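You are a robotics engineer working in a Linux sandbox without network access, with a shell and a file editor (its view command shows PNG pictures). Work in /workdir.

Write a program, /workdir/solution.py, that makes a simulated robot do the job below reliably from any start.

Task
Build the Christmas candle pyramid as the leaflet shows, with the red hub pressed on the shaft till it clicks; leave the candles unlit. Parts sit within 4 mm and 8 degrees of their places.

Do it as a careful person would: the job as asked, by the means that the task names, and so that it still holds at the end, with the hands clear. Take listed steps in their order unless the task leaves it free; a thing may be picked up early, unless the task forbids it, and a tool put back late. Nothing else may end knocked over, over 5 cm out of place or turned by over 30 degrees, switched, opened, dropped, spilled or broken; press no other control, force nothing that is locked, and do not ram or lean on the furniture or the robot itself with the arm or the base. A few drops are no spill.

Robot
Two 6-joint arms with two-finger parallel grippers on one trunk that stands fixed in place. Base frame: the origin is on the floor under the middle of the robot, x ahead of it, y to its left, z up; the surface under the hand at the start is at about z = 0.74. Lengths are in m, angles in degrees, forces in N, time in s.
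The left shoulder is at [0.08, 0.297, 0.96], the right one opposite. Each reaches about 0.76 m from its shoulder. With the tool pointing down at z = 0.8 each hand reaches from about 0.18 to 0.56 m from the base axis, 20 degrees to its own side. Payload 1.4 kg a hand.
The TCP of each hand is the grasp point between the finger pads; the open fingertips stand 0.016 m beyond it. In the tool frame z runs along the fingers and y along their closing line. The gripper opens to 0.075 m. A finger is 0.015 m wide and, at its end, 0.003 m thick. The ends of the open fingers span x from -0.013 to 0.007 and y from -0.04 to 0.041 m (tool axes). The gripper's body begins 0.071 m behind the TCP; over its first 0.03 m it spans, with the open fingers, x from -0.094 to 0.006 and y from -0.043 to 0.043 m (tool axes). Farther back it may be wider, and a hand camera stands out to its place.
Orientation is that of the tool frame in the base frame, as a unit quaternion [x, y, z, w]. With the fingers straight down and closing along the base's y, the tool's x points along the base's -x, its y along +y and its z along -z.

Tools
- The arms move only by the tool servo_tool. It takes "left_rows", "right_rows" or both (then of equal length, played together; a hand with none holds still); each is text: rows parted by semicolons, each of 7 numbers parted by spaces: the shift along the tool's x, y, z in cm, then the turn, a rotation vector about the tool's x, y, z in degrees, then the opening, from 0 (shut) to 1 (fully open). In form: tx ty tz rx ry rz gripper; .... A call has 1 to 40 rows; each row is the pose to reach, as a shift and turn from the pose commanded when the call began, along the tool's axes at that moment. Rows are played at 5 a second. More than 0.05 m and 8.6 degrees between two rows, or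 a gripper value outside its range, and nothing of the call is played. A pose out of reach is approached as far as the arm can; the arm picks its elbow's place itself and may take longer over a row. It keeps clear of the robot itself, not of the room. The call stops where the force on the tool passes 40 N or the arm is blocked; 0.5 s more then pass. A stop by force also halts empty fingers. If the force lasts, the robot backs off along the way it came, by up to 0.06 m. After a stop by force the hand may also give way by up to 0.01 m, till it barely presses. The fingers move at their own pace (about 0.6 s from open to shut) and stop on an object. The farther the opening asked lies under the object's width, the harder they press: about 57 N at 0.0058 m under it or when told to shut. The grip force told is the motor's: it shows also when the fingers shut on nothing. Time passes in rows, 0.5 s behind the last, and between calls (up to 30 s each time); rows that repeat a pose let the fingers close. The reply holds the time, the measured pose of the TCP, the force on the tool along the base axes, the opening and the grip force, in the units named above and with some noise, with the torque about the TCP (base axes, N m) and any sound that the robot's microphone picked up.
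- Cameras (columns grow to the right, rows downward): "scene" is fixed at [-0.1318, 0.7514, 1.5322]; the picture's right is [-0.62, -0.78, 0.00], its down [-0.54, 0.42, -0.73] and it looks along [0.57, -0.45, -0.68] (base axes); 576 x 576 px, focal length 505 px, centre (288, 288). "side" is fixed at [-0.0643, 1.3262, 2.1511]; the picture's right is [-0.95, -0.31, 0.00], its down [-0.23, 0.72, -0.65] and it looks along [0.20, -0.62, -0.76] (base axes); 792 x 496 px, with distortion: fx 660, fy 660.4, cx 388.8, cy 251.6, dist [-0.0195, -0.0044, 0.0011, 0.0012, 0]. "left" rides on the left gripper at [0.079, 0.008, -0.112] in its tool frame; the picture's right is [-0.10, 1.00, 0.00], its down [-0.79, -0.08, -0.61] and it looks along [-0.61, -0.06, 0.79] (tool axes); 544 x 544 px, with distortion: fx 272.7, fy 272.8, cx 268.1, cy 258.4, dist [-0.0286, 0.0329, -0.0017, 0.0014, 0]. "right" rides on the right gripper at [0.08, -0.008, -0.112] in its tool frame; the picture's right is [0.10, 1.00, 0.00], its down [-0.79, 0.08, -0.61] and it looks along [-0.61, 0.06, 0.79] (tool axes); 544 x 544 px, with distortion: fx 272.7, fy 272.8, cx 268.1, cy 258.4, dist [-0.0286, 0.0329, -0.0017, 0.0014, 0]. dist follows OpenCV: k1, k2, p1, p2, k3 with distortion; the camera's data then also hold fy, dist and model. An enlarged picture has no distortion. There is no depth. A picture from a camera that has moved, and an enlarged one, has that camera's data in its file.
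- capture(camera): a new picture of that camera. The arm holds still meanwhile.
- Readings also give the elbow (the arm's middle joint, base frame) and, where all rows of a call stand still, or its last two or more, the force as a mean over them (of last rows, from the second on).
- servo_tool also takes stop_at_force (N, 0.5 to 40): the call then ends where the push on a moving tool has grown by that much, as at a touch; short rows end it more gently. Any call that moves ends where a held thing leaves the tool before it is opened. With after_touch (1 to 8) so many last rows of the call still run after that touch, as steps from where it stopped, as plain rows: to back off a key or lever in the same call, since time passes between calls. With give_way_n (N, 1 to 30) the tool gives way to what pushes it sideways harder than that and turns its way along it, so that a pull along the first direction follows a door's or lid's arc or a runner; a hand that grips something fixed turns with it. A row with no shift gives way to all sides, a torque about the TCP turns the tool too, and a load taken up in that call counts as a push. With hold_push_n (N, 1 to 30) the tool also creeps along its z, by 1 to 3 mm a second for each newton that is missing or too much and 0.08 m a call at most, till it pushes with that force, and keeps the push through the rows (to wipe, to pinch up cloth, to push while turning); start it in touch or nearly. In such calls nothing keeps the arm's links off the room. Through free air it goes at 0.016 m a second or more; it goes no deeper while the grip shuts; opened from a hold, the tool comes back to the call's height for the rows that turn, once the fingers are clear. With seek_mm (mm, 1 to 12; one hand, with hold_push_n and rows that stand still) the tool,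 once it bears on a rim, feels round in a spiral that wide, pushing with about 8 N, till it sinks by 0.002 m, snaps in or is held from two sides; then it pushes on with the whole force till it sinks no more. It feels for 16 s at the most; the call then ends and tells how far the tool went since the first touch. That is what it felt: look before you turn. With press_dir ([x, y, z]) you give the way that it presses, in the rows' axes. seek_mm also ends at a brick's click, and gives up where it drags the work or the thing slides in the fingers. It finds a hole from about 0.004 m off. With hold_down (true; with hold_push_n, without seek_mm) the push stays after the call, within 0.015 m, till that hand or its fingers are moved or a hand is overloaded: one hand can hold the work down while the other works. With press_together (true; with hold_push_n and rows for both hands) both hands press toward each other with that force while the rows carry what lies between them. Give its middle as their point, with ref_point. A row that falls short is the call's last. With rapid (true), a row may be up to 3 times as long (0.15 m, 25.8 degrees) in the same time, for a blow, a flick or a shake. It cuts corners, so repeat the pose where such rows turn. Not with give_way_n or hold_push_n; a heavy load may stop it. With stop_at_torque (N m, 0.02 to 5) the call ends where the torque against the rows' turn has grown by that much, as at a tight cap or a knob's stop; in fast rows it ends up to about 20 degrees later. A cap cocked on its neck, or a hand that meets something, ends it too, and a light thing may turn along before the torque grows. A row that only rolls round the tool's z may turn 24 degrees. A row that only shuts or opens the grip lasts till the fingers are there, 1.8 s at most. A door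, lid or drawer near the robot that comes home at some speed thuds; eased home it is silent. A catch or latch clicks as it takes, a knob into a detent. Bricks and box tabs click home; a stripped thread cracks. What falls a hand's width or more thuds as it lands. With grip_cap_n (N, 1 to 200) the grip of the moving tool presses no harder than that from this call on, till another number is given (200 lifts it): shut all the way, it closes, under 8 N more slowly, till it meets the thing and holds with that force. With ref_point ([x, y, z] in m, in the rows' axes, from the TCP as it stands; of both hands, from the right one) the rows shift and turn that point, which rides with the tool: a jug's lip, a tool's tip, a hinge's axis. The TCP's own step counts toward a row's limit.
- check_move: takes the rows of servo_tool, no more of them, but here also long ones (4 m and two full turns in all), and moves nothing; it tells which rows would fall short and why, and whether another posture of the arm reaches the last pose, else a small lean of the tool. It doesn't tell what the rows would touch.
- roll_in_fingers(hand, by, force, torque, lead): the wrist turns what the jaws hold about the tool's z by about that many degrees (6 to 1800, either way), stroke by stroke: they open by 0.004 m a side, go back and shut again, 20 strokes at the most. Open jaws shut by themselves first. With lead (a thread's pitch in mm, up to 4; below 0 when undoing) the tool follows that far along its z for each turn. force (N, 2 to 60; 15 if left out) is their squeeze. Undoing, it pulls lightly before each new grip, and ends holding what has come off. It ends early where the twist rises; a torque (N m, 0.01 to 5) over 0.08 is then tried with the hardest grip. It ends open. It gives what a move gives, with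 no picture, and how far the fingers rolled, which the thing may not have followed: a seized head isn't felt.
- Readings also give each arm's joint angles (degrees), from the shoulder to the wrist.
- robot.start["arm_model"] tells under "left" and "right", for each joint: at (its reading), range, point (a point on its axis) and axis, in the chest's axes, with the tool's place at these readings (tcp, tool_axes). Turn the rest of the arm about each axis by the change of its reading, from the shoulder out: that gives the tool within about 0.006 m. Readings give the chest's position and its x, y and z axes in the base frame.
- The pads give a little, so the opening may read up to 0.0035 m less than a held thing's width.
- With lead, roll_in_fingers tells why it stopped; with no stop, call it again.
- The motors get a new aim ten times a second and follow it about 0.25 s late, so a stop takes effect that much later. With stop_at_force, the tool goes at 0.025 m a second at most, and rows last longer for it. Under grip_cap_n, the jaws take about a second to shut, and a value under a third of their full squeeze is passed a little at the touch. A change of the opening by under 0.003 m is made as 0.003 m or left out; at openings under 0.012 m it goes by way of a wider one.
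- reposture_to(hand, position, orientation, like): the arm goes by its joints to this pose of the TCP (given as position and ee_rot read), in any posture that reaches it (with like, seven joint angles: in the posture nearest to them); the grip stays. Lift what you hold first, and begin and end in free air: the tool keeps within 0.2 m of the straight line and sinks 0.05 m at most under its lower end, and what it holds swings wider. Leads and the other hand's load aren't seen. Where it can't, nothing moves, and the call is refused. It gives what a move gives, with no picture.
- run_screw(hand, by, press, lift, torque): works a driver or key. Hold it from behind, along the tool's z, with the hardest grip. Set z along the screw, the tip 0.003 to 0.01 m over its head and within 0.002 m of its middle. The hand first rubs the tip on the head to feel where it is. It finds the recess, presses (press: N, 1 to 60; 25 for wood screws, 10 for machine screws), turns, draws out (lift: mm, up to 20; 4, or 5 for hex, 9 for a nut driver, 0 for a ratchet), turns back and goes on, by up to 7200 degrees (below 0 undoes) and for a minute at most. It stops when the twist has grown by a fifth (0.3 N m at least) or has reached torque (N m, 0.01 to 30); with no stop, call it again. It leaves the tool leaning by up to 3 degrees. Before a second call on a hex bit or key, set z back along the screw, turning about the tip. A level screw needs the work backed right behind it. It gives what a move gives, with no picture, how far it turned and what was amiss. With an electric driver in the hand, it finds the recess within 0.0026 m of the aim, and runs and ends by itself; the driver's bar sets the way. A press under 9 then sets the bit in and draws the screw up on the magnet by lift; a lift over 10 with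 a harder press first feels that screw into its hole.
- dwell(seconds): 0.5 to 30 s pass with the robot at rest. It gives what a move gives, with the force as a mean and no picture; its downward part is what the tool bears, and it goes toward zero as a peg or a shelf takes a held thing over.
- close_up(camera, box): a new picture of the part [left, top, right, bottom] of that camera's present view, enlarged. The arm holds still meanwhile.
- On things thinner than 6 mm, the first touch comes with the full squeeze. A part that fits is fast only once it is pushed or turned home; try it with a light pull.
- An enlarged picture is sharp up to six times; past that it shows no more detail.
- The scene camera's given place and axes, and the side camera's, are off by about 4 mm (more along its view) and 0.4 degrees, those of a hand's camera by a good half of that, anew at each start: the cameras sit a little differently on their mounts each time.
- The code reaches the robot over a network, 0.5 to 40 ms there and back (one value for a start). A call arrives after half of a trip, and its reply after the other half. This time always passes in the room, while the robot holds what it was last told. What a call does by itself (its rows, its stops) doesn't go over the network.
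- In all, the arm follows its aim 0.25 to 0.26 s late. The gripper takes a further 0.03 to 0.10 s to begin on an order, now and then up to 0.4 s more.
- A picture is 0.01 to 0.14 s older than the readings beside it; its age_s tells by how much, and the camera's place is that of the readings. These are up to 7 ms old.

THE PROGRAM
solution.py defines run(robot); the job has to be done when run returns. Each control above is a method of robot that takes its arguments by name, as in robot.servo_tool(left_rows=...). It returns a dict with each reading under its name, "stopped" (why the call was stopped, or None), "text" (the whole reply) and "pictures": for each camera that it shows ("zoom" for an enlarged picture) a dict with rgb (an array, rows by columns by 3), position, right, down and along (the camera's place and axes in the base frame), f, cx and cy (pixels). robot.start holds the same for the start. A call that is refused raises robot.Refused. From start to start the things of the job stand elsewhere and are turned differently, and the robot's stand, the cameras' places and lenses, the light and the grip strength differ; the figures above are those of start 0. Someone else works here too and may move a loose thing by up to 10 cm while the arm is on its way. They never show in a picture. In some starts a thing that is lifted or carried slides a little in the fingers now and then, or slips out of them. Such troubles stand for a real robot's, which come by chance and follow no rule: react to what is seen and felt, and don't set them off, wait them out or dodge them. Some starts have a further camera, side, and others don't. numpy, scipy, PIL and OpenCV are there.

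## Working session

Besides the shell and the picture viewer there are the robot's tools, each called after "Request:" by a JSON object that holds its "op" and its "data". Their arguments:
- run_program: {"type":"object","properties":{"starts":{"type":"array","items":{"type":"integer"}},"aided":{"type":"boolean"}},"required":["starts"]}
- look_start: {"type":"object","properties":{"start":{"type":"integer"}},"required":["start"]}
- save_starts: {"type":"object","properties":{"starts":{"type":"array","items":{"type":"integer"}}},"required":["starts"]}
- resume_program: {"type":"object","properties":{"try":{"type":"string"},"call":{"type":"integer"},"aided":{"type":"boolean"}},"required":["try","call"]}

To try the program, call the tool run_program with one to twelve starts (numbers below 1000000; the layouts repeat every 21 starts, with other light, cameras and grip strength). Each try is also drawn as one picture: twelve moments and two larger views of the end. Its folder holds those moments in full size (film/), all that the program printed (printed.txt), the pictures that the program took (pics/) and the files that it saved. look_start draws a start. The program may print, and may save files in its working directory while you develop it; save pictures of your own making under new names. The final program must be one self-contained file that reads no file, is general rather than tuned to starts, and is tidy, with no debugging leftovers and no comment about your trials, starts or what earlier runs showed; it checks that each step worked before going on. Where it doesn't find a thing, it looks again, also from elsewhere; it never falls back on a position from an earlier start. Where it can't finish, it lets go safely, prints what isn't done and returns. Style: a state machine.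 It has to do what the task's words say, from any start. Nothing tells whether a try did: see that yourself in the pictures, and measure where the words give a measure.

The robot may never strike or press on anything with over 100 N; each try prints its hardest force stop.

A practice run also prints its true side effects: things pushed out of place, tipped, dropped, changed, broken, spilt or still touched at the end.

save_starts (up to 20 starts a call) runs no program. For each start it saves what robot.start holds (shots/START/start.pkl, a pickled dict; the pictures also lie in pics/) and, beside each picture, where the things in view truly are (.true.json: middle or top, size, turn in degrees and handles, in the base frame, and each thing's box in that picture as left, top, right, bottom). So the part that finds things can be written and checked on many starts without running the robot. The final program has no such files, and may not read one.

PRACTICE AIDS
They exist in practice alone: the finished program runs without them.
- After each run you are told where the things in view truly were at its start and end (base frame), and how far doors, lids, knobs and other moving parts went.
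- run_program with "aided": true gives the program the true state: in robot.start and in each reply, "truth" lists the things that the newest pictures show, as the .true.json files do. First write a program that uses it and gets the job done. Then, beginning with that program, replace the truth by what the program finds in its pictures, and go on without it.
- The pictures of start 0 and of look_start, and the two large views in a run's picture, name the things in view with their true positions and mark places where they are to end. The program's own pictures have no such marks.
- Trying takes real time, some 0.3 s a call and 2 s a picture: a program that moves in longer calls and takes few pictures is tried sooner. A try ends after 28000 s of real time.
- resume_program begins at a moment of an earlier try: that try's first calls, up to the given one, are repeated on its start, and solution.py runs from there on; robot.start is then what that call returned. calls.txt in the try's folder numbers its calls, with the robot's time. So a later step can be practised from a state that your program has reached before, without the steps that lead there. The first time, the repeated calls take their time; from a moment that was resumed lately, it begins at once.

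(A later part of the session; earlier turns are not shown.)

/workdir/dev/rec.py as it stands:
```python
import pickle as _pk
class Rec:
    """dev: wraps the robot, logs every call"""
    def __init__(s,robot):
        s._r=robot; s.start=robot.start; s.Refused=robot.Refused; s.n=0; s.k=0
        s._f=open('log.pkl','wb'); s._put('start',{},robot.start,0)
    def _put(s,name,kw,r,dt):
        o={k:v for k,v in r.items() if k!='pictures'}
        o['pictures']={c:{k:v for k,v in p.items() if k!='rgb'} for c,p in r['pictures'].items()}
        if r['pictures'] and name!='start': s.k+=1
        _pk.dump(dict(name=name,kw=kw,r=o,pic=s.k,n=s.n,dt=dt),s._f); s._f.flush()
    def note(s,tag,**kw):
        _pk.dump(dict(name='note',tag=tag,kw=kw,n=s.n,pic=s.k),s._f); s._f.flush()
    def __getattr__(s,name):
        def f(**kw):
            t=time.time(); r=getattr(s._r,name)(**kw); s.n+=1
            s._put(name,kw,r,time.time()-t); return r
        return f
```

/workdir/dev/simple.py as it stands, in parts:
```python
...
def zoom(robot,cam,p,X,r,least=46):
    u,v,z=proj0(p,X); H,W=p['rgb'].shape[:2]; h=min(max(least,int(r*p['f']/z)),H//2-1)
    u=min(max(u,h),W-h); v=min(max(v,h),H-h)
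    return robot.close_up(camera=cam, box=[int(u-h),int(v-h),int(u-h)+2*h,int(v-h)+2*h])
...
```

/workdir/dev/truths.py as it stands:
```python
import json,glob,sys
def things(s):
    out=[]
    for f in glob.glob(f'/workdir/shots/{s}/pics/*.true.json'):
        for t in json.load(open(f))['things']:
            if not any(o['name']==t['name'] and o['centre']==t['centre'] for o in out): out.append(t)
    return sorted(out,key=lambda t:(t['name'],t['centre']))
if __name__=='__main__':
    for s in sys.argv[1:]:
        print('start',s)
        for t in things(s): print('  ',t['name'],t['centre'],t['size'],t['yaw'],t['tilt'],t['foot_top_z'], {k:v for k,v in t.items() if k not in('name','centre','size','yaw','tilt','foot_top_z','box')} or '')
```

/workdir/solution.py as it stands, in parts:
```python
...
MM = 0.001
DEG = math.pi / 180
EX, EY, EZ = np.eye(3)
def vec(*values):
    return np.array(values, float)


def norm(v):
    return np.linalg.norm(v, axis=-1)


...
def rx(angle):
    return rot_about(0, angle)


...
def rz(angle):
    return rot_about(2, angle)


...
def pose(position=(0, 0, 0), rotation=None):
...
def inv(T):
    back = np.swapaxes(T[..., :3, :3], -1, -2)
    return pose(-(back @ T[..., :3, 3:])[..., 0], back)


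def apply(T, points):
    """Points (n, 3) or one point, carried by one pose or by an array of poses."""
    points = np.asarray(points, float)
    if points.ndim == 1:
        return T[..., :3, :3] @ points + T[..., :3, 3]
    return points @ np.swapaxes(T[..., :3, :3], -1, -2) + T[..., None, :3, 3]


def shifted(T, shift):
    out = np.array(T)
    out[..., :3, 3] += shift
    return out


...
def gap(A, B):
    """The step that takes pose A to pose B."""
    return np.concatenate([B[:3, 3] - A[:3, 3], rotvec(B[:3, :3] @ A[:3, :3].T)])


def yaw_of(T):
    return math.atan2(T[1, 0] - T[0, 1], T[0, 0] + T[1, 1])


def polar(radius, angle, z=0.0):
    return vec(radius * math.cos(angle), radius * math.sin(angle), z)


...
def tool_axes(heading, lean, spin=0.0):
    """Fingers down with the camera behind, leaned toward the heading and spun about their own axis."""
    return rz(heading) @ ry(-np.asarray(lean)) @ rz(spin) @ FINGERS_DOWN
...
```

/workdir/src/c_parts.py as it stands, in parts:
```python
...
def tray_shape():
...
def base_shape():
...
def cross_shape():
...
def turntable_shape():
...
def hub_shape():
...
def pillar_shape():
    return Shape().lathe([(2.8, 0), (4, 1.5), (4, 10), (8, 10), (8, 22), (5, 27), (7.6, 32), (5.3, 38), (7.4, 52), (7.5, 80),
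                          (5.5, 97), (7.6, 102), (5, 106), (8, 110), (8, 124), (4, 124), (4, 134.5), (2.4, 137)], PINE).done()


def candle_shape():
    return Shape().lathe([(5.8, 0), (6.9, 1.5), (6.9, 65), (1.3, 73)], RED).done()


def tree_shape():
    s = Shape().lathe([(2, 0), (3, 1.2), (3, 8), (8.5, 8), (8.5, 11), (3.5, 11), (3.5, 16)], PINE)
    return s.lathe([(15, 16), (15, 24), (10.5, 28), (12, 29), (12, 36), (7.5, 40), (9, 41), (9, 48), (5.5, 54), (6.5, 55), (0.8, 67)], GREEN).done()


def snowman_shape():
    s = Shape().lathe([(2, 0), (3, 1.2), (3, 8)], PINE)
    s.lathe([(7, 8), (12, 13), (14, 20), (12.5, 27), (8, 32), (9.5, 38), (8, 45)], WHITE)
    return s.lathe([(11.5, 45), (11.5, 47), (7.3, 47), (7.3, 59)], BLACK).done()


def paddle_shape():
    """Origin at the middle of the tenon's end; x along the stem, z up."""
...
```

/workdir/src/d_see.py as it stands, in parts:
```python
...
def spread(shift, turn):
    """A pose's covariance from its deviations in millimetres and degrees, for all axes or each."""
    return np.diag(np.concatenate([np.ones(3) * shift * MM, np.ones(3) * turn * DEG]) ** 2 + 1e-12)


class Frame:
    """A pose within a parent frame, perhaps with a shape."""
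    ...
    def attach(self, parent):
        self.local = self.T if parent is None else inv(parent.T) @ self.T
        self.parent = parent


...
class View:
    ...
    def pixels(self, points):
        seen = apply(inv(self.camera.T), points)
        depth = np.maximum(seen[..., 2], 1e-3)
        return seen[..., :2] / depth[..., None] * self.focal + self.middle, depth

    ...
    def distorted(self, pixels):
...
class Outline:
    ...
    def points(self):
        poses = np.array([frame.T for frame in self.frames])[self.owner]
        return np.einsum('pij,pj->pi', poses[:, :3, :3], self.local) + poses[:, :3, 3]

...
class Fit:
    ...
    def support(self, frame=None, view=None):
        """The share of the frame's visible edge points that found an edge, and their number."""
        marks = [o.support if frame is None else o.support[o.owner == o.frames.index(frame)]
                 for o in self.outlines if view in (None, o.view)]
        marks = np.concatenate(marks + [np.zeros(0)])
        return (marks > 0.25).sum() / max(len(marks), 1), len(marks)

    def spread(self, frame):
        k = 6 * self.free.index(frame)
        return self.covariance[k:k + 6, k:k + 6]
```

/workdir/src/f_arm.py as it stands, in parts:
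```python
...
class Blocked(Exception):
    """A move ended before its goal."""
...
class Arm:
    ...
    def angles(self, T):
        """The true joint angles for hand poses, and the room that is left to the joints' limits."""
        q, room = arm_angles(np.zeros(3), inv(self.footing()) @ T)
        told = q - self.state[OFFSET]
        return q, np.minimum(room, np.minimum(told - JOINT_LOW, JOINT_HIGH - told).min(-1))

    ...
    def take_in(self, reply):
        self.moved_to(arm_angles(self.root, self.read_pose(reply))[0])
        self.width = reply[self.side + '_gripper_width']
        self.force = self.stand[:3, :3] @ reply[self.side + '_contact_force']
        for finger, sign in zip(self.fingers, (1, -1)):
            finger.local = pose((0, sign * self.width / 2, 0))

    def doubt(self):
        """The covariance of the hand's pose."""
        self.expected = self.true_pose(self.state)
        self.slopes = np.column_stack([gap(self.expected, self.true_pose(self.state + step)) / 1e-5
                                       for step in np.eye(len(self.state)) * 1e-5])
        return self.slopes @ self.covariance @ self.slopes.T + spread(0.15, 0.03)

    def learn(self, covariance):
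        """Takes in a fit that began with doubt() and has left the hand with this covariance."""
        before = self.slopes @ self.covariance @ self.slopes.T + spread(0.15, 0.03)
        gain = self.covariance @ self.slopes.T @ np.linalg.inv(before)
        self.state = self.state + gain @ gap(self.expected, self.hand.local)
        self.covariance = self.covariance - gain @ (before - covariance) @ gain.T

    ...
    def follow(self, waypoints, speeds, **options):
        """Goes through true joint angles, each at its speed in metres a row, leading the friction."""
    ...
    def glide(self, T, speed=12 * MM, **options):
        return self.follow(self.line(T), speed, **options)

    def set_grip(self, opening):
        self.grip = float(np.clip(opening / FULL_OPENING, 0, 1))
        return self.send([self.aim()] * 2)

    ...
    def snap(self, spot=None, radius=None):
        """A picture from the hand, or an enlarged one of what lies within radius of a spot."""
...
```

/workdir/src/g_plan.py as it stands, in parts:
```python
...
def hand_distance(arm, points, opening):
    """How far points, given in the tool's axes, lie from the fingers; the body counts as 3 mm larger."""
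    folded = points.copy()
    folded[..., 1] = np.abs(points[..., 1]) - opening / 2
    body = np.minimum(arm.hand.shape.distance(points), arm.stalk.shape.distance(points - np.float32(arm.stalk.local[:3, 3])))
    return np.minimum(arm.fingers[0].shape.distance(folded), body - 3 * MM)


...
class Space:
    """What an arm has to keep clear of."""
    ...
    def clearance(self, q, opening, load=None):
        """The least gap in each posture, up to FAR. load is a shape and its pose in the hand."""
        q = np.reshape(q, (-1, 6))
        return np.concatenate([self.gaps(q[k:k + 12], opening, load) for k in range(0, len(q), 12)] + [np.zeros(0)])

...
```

```bash
cd /workdir; cat > src/h_world.py <<'EOF'


# ---------------------------------------------------------------------------------------------
# The parts: how each may be held, and what is known of where it is.
# ---------------------------------------------------------------------------------------------

SPIN = 10 * DEG
TILTS = np.concatenate([np.arange(-165, 0, 15), np.arange(0, 60, 5), np.arange(60, 181, 15)]) * DEG


class Kind:
    """peg: how deep it sits in its seat. period: the turn about z that leaves it as good as before.
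    holds: (spot, width, how far the spot lies beyond the TCP, turn of the closing line about x) in mm and degrees."""

    def __init__(self, name, shape, peg, period, holds, spins=True):
        self.name, self.shape, self.peg, self.period = name, shape, peg * MM, period * DEG
        self.holds, self.spins = holds, pose(rotation=rz(np.arange(36 if spins else 1) * SPIN))
        self.grasps = None

    def prepare(self, arm):
        """Lists the poses of the hand, in the part's frame, in which only the pads meet the part."""
        grasps = []
        for (spot, width, depth, roll), tilt in itertools.product(self.holds, TILTS):
            for flip in (0,) if len(self.spins) > 1 else (0, math.pi):
                axes = rx(roll * DEG) @ tool_axes(0, tilt, flip)
                G = pose(vec(*spot) * MM - axes @ vec(-2.5 - 0.2 * (9 - depth), 0, depth) * MM, axes)
                if hand_distance(arm, apply(inv(G), self.shape.skin), (width + 12) * MM).min() > 4 * MM:
                    grasps.append((G, width * MM))
        self.grasps, self.widths = (np.array(column) for column in zip(*grasps))


def make_kinds():
    def along(*holds):
        return [((0, 0, z), width, depth, 0) for z, width, depth in holds]

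    return {kind.name: kind for kind in (
        Kind('base', base_shape(), 0, 90, []),
        Kind('turntable', turntable_shape(), 12, 30, along((140, 7.8, 2), (70, 7.8, 2))),
        Kind('tree', tree_shape(), 8, 10, along((32, 24, 9), (21, 30, 7), (45, 18, 9))),
        Kind('snowman', snowman_shape(), 8, 10, along((54, 14.6, 10), (20, 28, 7))),
        Kind('pillar', pillar_shape(), 10, 10, along((117, 16, 3), (68, 15, 3), (16, 16, 3))),
        Kind('cross', cross_shape(), 56, 90, along((18, 27.4, 9))),
        Kind('candle', candle_shape(), 12, 10, along((56, 13.8, 6), (18, 13.8, 6))),
        Kind('hub', hub_shape(), 18, 60, along((28, 14.4, 8), (10, 57.4, 7))),
        Kind('paddle', paddle_shape(), 13, 360, [((24, 0, 18.6), 10, 8, 0)], spins=False))}


class Thing(Frame):
    def __init__(self, kind, local, doubt):
        super().__init__(local, None, kind.shape)
        self.kind, self.doubt, self.placed = kind, doubt, False


class World:
    def __init__(self, robot):
        self.kinds = make_kinds()
        self.tray = Frame(pose(), None, tray_shape())
        self.arms = [Arm(robot, 'left'), Arm(robot, 'right')]
        self.things = []
        for kind in self.kinds.values():
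            if kind.holds:
                kind.prepare(self.arms[0])

    def named(self, name):
        return [thing for thing in self.things if thing.kind.name == name]

    def other(self, arm):
        return self.arms[arm is self.arms[0]]

    def solids(self):
        return [self.tray] + self.things + [solid for arm in self.arms for solid in arm.solids()]

    def space(self, arm, skip=(), alone=False):
        solids = [self.tray] + [thing for thing in self.things if thing not in skip and thing is not arm.held]
        return Space(arm, solids, None if alone else self.other(arm))

    def fit(self, arm, views, loose, reaches):
        """Corrects the hand's pose by the tray, and the loose things (each with its covariance) with it."""
        fit = Fit(views, [self.tray] + list(loose), self.solids(), {arm.hand: arm.doubt(), **loose}, reaches)
        arm.learn(fit.spread(arm.hand))
        return fit

    def look(self, arm, loose, spots=(), reaches=(5, 2.5, 1.2)):
        views = [arm.snap()] + [arm.snap(*spot) for spot in spots]
        return self.fit(arm, views, loose, reaches)

    def travel(self, arm, q, opening=None):
        """Takes the arm, with what it holds, to a posture by a free way."""
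        load = arm.held and (arm.held.shape, arm.held.local)
        way = self.space(arm).way(arm.q, q, arm.width if opening is None else max(arm.width, opening), load)
        if way is None:
            raise Blocked('no free way')
        if opening is not None:
            arm.grip = opening / FULL_OPENING
        arm.follow([q for q in way for _ in range(2)][:-1], 30 * MM)
EOF
cat > dev/hook.py <<'EOF'
# ---- dev hooks
import pickle as _pk
_n=[0]
def _state(w):
    return dict(things=[(t.kind.name,t.T,w.things.index(t.parent) if t.parent in w.things else ([a.hand for a in w.arms].index(t.parent)-2 if t.parent else None)) for t in w.things],
                arms=[dict(T=a.hand.T,cam=a.camera.local,width=a.width,stand=a.stand,state=a.state,cov=a.covariance,cmd=a.aim(),read=a.reading,force=a.force) for a in w.arms])
def overlay(view,frames,solids=None,scale=1,fit=None,size=None):
    if size: scale=size/view.rgb.shape[1]
    im=cv2.resize(view.rgb,None,fx=scale,fy=scale,interpolation=cv2.INTER_CUBIC if scale>=1 else cv2.INTER_AREA)
    for o in fit.outlines:
        if o.view is view:
            px=view.distorted(view.pixels(o.points())[0])*scale
            for p,s in zip(px,o.support): cv2.circle(im,tuple(np.int32((p-.5)*16)),10,(0,255,0) if s>.25 else (255,0,255),-1,cv2.LINE_AA,4)
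    return im
_fit=World.fit
def _fit2(self,arm,views,loose,reaches):
    before=_state(self); h0=arm.hand.T; l0={t:t.local for t in loose}
    f=_fit(self,arm,views,loose,reaches); _n[0]+=1
    u=np.r_[[MM]*3,[DEG]*3]; fm=lambda g:' '.join('%5.1f'%v for v in g/u)
    log('look %d %s tray %.2f/%d hand %s'%(_n[0],arm.side[0],*f.support(self.tray),fm(gap(h0,arm.hand.T))))
    for t in loose: log('     %-9s %.2f/%-3d %s | sd %s'%(t.kind.name,*f.support(t),fm(gap(l0[t],t.local)),fm(np.sqrt(np.diag(f.spread(t))))))
    arm.robot.note('fit',id=_n[0],side=arm.side,pics=[v.pic for v in views],before=before,after=_state(self),loose={self.things.index(t):c for t,c in loose.items()},reaches=reaches)
    cv2.imwrite('look%03d.jpg'%_n[0],np.hstack([overlay(v,None,fit=f) for v in views])[:,:,::-1],[1,88])
    return f
World.fit=_fit2
_snap=Arm.snap
def _snap2(self,*a):
    v=_snap(self,*a); v.pic=self.robot.k; return v
Arm.snap=_snap2
_logf=open('dev.txt','w')
def log(*a):
    print(*a,file=_logf); _logf.flush()
np.set_printoptions(precision=2,suppress=True,linewidth=190)
EOF
cat > dev/expD.py <<'EOF'
def truth_world(robot):
    w=World(robot); T=robot.start['truth']; K=w.kinds
    cr=[t for t in T if 'cross' in t['name']][0]
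    Kp=pose(rotation=rz((cr['yaw']+90)*DEG)); Kp[:3,3]=vec(*cr['centre'][:2],.749)-apply(Kp,(.045,-.192,0))
    for a in w.arms: a.stand=inv(Kp); a.take_in(robot.start)
    add=lambda k,P:w.things.append(Thing(K[k],P,spread((1.5,1.5,.5),(.5,.5,1))))
    add('base',pose()); add('cross',pose((.045,-.192,0))); add('turntable',pose((.045,-.319,.001))); add('hub',pose((-.075,-.343,0),rz(30*DEG)))
    for i in range(4): add('pillar',pose((-.088,-.138-.046*i,.002)))
    for i in range(4): add('candle',pose((-.162,-.055-.048*i,.002)))
    for t in T:
        c=apply(inv(Kp),t['centre'])
        if 'paddle' in t['name'] and t['tilt']==0 and abs(t['yaw']-cr['yaw'])<2: add('paddle',pose((c[0]-.0526,c[1],.007)))
        if 'tree' in t['name'] and t['tilt']==0: add('tree',pose(c-(0,0,.0335)))
        if 'snow' in t['name'] and t['tilt']==0: add('snowman',pose(c-(0,0,.0295)))
    return w
def survey(w,robot):
    for a,ys in zip(w.arms,((.22,.34,.12,.3),(-.12,-.2,-.08,-.2))):
        a.glide(a.stand@pose((.3,ys[0],1.02),tool_axes(0,.15)),30*MM)
    for a,ys in zip(w.arms,((.22,.34,.18,.3),(-.12,-.2,-.04,-.2))):
        for k,(y,x,t,s,h) in enumerate(zip(ys,(.3,.4,.42,.28),(.15,.1,.4,0),(0,.7,-.6,0),(0,-.2,0,0))):
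            a.glide(a.stand@pose((x,y,1.02),tool_axes(h if a.side=='left' else -h,t,s*(-1 if a.side=='left' else 1))),30*MM)
            v=a.snap()
            if k==0:
                f=Fit([v],a.fingers,a.solids(),{a.camera:spread(2.5,.2)},(6,3,1.5)); log('mount',f.support(),gap(a.mount,a.camera.local)*1000)
                a.stalk.local=pose(a.camera.local[:3,3])
            w.fit(a,[v],{w.named('base')[0]:spread((1,1,.2),(.1,.1,.5))},(20,10,5,2.5,1.5) if k<2 else (6,3,1.5))
def scores(w,arm,P,kind,skip,opening,up,back=0.04):
    sp=w.space(arm,skip,alone=True); out=np.full((len(kind.grasps),len(kind.spins)),-1.0)
    T=P@kind.spins[None]@kind.grasps[:,None]
    Ts=[T,T@pose((0,0,-back)),shifted(T,EZ*up)]; Q=[arm.angles(t) for t in Ts]; room=np.min([r for q,r in Q],0)
    for g in range(len(kind.grasps)):
        i=np.flatnonzero(room[g]>0.04)
        if len(i):
            c=sp.clearance(Q[0][0][g,i],kind.widths[g]+opening); i,c=i[c>1*MM],c[c>1*MM]
            for q,r in Q[1:]: c=np.minimum(c,sp.clearance(q[g,i],kind.widths[g]+opening))
            out[g,i]=np.minimum(c,10*MM)+np.minimum(room[g,i],.3)*10*MM
    return out,T
def plan(w,thing,seat,holds):
    best=None; kind=thing.kind; n=max(1,min(len(kind.spins),round(kind.period/SPIN)))
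    for arm in w.arms:
        a,Ta=scores(w,arm,thing.T,kind,[thing],18*MM,.03); b,Tb=scores(w,arm,seat,kind,[thing],10*MM,kind.peg+.015)
        for g in range(len(a)):
            G=kind.grasps[g]
            if abs(apply(G,(-.003,0,.006))[2]*1000-holds)>7: continue
            for r in range(n):
                i=r+n*a[g,r::n].argmax(); j=r+n*b[g,r::n].argmax(); s=min(a[g,i],b[g,j])+.2*(a[g,i]+b[g,j])-abs(math.acos(-G[2,2])-.5)*2*MM
                if best is None or s>best[0]: best=(s,arm,g,i,j,a[g,i],b[g,j])
    log('plan',thing.kind.name,best[1].side,'tilt %.0f'%(math.acos(-kind.grasps[best[2]][2,2])/DEG),best[3:5],np.array(best[5:])*1000)
    return best
def settle(arm,T,up=.012):
    q=arm.angles(T)[0]; qb=arm.angles(shifted(T,EZ*up))[0]; d=q-qb
    s=np.where(np.abs(d)<.15*DEG,1,np.sign(d)); need=vec(.5,.9,.9,.9,.8,.8)*DEG
    qp=qb-s*np.maximum(0,need-np.abs(d))
    arm.follow([qp,qp,qb,q],[12*MM,12*MM,6*MM,5*MM])
    log('   settle miss',(arm.goal-arm.q)/DEG,gap(arm.hand.T,T)[:3]*1000)
def upright(seat,period,T):
    a=yaw_of(inv(seat)@T); return seat@pose(rotation=rz(a if period<11*DEG else round(a/period)*period))
def park(w,arm):
    w.travel(arm,arm.angles(arm.stand@pose((.26,.36 if arm.side=='left' else -.24,1.03),tool_axes(0,0)))[0])
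def scene_zoom(w,spot,r):
    a=w.arms[0]; a.robot.note('scene',state=_state(w)); zoom(a.robot,'scene',a.robot.start['pictures']['scene'],apply(inv(a.stand),spot),r)
def transfer(w,thing,parent,seat,holds,view=False,press=2*MM):
    kind=thing.kind; log('=====',kind.name,'call',w.arms[0].robot.n); s,arm,g,i,j,_,_=plan(w,thing,parent.T@seat,holds); park(w,w.other(arm))
    G=kind.spins[i]@kind.grasps[g]; width=kind.widths[g]
    w.travel(arm,arm.angles(thing.T@G@pose((0,0,-.04)))[0],width+18*MM)
    mid=lambda:apply(thing.T,kind.shape.centre); rnd=1e-3 if kind.period<11*DEG else 3
    w.look(arm,{thing:spread((2,2,.7),(1,1,rnd))},[(mid(),kind.shape.radius*1.1)])
    arm.glide(thing.T@G,8*MM)
    w.look(arm,{thing:spread((1,1,.5),(1,1,rnd))},[(mid(),kind.shape.radius*1.1)],(3,1.5))
    log('   grasp miss',gap(inv(thing.T)@arm.hand.T,G)[:3]*1000)
    arm.set_grip(0); log('   width',arm.width*1000,arm.force); thing.attach(arm.hand); arm.held=thing
    arm.glide(shifted(arm.hand.T,EZ*.03),6*MM)
    inhand=lambda:spread((2,.7,2),(2,3,2))
    w.look(arm,{thing:inhand()},[(mid(),kind.shape.radius*1.1)]); log('   width',arm.width*1000,arm.force)
    goal=lambda up:shifted(upright(parent.T@seat,kind.period,thing.T),EZ*up)@inv(thing.local)
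    w.travel(arm,arm.angles(shifted(parent.T@seat@kind.spins[j],EZ*(kind.peg+.015))@inv(thing.local))[0])
    pd=lambda:spread((1,1,.3),(.2,.2,.7)) if parent.kind.name=='base' else spread((1,1,.7),(1,1,2))
    spots=lambda:[(mid(),kind.shape.radius*1.1),(thing.T[:3,3],.035)]
    w.look(arm,{thing:inhand(),parent:pd()},spots())
    if view:
        scene_zoom(w,mid(),kind.shape.radius); scene_zoom(w,thing.T[:3,3],.03)
    arm.lag=np.zeros(6)
    for k in range(4):
        settle(arm,goal(kind.peg+.004))
        w.look(arm,{thing:spread((.7,.4,.7),.7),parent:pd()/4},spots()[1:],(2,1))
        err=gap(thing.T,upright(parent.T@seat,kind.period,thing.T)); log('   hover err',err[:3]*1000,err[3:]/DEG)
        if norm(err[:2])<.6*MM: break
        arm.lag+=.8*(arm.angles(goal(kind.peg+.004))[0]-arm.q)
    f0=arm.force
    arm.glide(goal(-press),3*MM); log('   down',arm.force-f0,(arm.goal-arm.q)/DEG)
    w.look(arm,{thing:spread((1,.4,1),1),parent:pd()/4},spots(),(3,1.5))
    err=gap(thing.T,upright(parent.T@seat,kind.period,thing.T)); log('   seated err',err[:3]*1000,err[3:]/DEG)
    arm.lag=np.zeros(6)
    arm.set_grip(width+10*MM); thing.attach(parent); arm.held=None
    arm.glide(arm.hand.T@pose((0,0,-.04)),8*MM)
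    w.look(arm,{thing:spread(1.5,(2,2,rnd)),parent:pd()/4},spots()[:1])
    err=gap(thing.T,upright(parent.T@seat,kind.period,thing.T)); log('   final err',err[:3]*1000,err[3:]/DEG,'at',thing.local[:3,3]*1000)
    if view: scene_zoom(w,mid(),kind.shape.radius)
def run(robot):
    robot=Rec(robot); w=truth_world(robot); survey(w,robot)
    base,tt=w.named('base')[0],w.named('turntable')[0]
    try:
        transfer(w,tt,base,pose((0,0,.006)),140,True)
        for k,t in enumerate(w.named('tree')+w.named('snowman')):
            transfer(w,t,tt,pose(polar(.035,(k*2-1)*math.pi/3,.0137)),32 if t.kind.name=='tree' else 54,True)
        for k,t in zip((1,-1,3,-3),w.named('pillar')):
            transfer(w,t,base,pose(polar(.0735,k*math.pi/4,.008)),117,True)
        transfer(w,w.named('candle')[0],base,pose(polar(.085,math.pi,.006)),56,True)
    except Blocked as e: print('blocked',e)
EOF
cat > dev/mk.sh <<'EOF'
#!/bin/bash
# dev build: sources, hooks and an experiment
cd /workdir; cat src/*.py dev/rec.py dev/hook.py "$@" > solution.py; python3 -m py_compile solution.py
EOF
chmod +x dev/mk.sh; sed -n '/^def proj0/,/^class SArm/p' dev/simple.py | head -n -1 > dev/zoom.py; dev/mk.sh dev/zoom.py dev/expD.py; python3 dev/truths.py 17 38 | grep -v pillar
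```

```text
start 17
   eight-sided pyramid base [0.47, 0.06, 0.758] [0.206, 0.206, 0.018] -90.0 0 [0.749, 0.767] 
   fan paddle [0.383, 0.23, 0.771] [0.038, 0.116, 0.03] -90.0 0 [0.756, 0.786] 
   fan paddle [0.383, 0.305, 0.771] [0.038, 0.116, 0.03] -90.0 0 [0.756, 0.786] 
   fan paddle [0.383, 0.38, 0.771] [0.038, 0.116, 0.03] -90.0 0 [0.756, 0.786] 
   fan paddle [0.519, 0.305, 0.771] [0.038, 0.116, 0.03] -90.0 0 [0.756, 0.786] 
   fan paddle [0.535, 0.392, 0.767] [0.038, 0.116, 0.03] -56.0 12 [0.74, 0.794] 
   fan paddle [0.542, 0.201, 0.756] [0.038, 0.116, 0.03] -87.0 36 [0.725, 0.787] 
   top cross [0.515, -0.132, 0.761] [0.128, 0.128, 0.024] -90.0 0 [0.749, 0.773] 
   white turntable [0.515, -0.259, 0.84] [0.112, 0.112, 0.18] -90.0 0 [0.75, 0.93] 
   wooden fir tree [0.248, 0.069, 0.773] [0.03, 0.03, 0.067] 178.0 0 [0.74, 0.807] 
   wooden fir tree [0.279, 0.412, 0.782] [0.03, 0.03, 0.067] 91.0 0 [0.749, 0.816] 
   wooden snowman [0.238, 0.16, 0.769] [0.028, 0.028, 0.059] 105.0 0 [0.74, 0.799] 
start 38
   eight-sided pyramid base [0.47, 0.06, 0.758] [0.206, 0.206, 0.018] -90.0 0 [0.749, 0.767] 
   fan paddle [0.383, 0.23, 0.771] [0.038, 0.116, 0.03] -90.0 0 [0.756, 0.786] 
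   fan paddle [0.383, 0.305, 0.771] [0.038, 0.116, 0.03] -90.0 0 [0.756, 0.786] 
   fan paddle [0.383, 0.38, 0.771] [0.038, 0.116, 0.03] -90.0 0 [0.756, 0.786] 
   fan paddle [0.519, 0.305, 0.771] [0.038, 0.116, 0.03] -90.0 0 [0.756, 0.786] 
   fan paddle [0.535, 0.392, 0.767] [0.038, 0.116, 0.03] -56.0 12 [0.74, 0.794] 
   fan paddle [0.542, 0.201, 0.756] [0.038, 0.116, 0.03] -87.0 36 [0.725, 0.787] 
   top cross [0.515, -0.132, 0.761] [0.128, 0.128, 0.024] -90.0 0 [0.749, 0.773] 
   white turntable [0.515, -0.259, 0.84] [0.112, 0.112, 0.18] -90.0 0 [0.75, 0.93] 
   wooden fir tree [0.248, 0.069, 0.773] [0.03, 0.03, 0.067] 178.0 0 [0.74, 0.807] 
   wooden fir tree [0.279, 0.412, 0.782] [0.03, 0.03, 0.067] 91.0 0 [0.749, 0.816] 
   wooden snowman [0.238, 0.16, 0.769] [0.028, 0.028, 0.059] 105.0 0 [0.74, 0.799] 
```

```bash
cd /workdir; ls; wc -l src/* dev/*; cat dev/mk.sh
```

```text
__pycache__
dev
pics
runs
shots
solution.py
src
start0
tmp
   185 src/a_geo.py
   204 src/b_shape.py
   130 src/c_parts.py
   215 src/d_see.py
   188 src/f_arm.py
   122 src/g_plan.py
    95 src/h_world.py
    24 dev/base.py
    63 dev/dims.py
    27 dev/expA.py
    19 dev/expB.py
    24 dev/expC.py
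   109 dev/expD.py
    39 dev/f1.py
    28 dev/f2.py
    33 dev/hook.py
     9 dev/jq.py
    19 dev/logs.py
     3 dev/mk.sh
    13 dev/mont.py
    46 dev/ortho.py
     8 dev/proj.py
    18 dev/rec.py
    36 dev/simple.py
    28 dev/t1.py
    33 dev/t2.py
    39 dev/t3.py
    34 dev/t4.py
    11 dev/t5.py
    10 dev/t6.py
    23 dev/t7.py
    21 dev/t8.py
    27 dev/t9.py
    11 dev/truths.py
    10 dev/world.py
     7 dev/zoom.py
  1911 total
#!/bin/bash
# dev build: sources, hooks and an experiment
cd /workdir; cat src/*.py dev/rec.py dev/hook.py "$@" > solution.py; python3 -m py_compile solution.py
```

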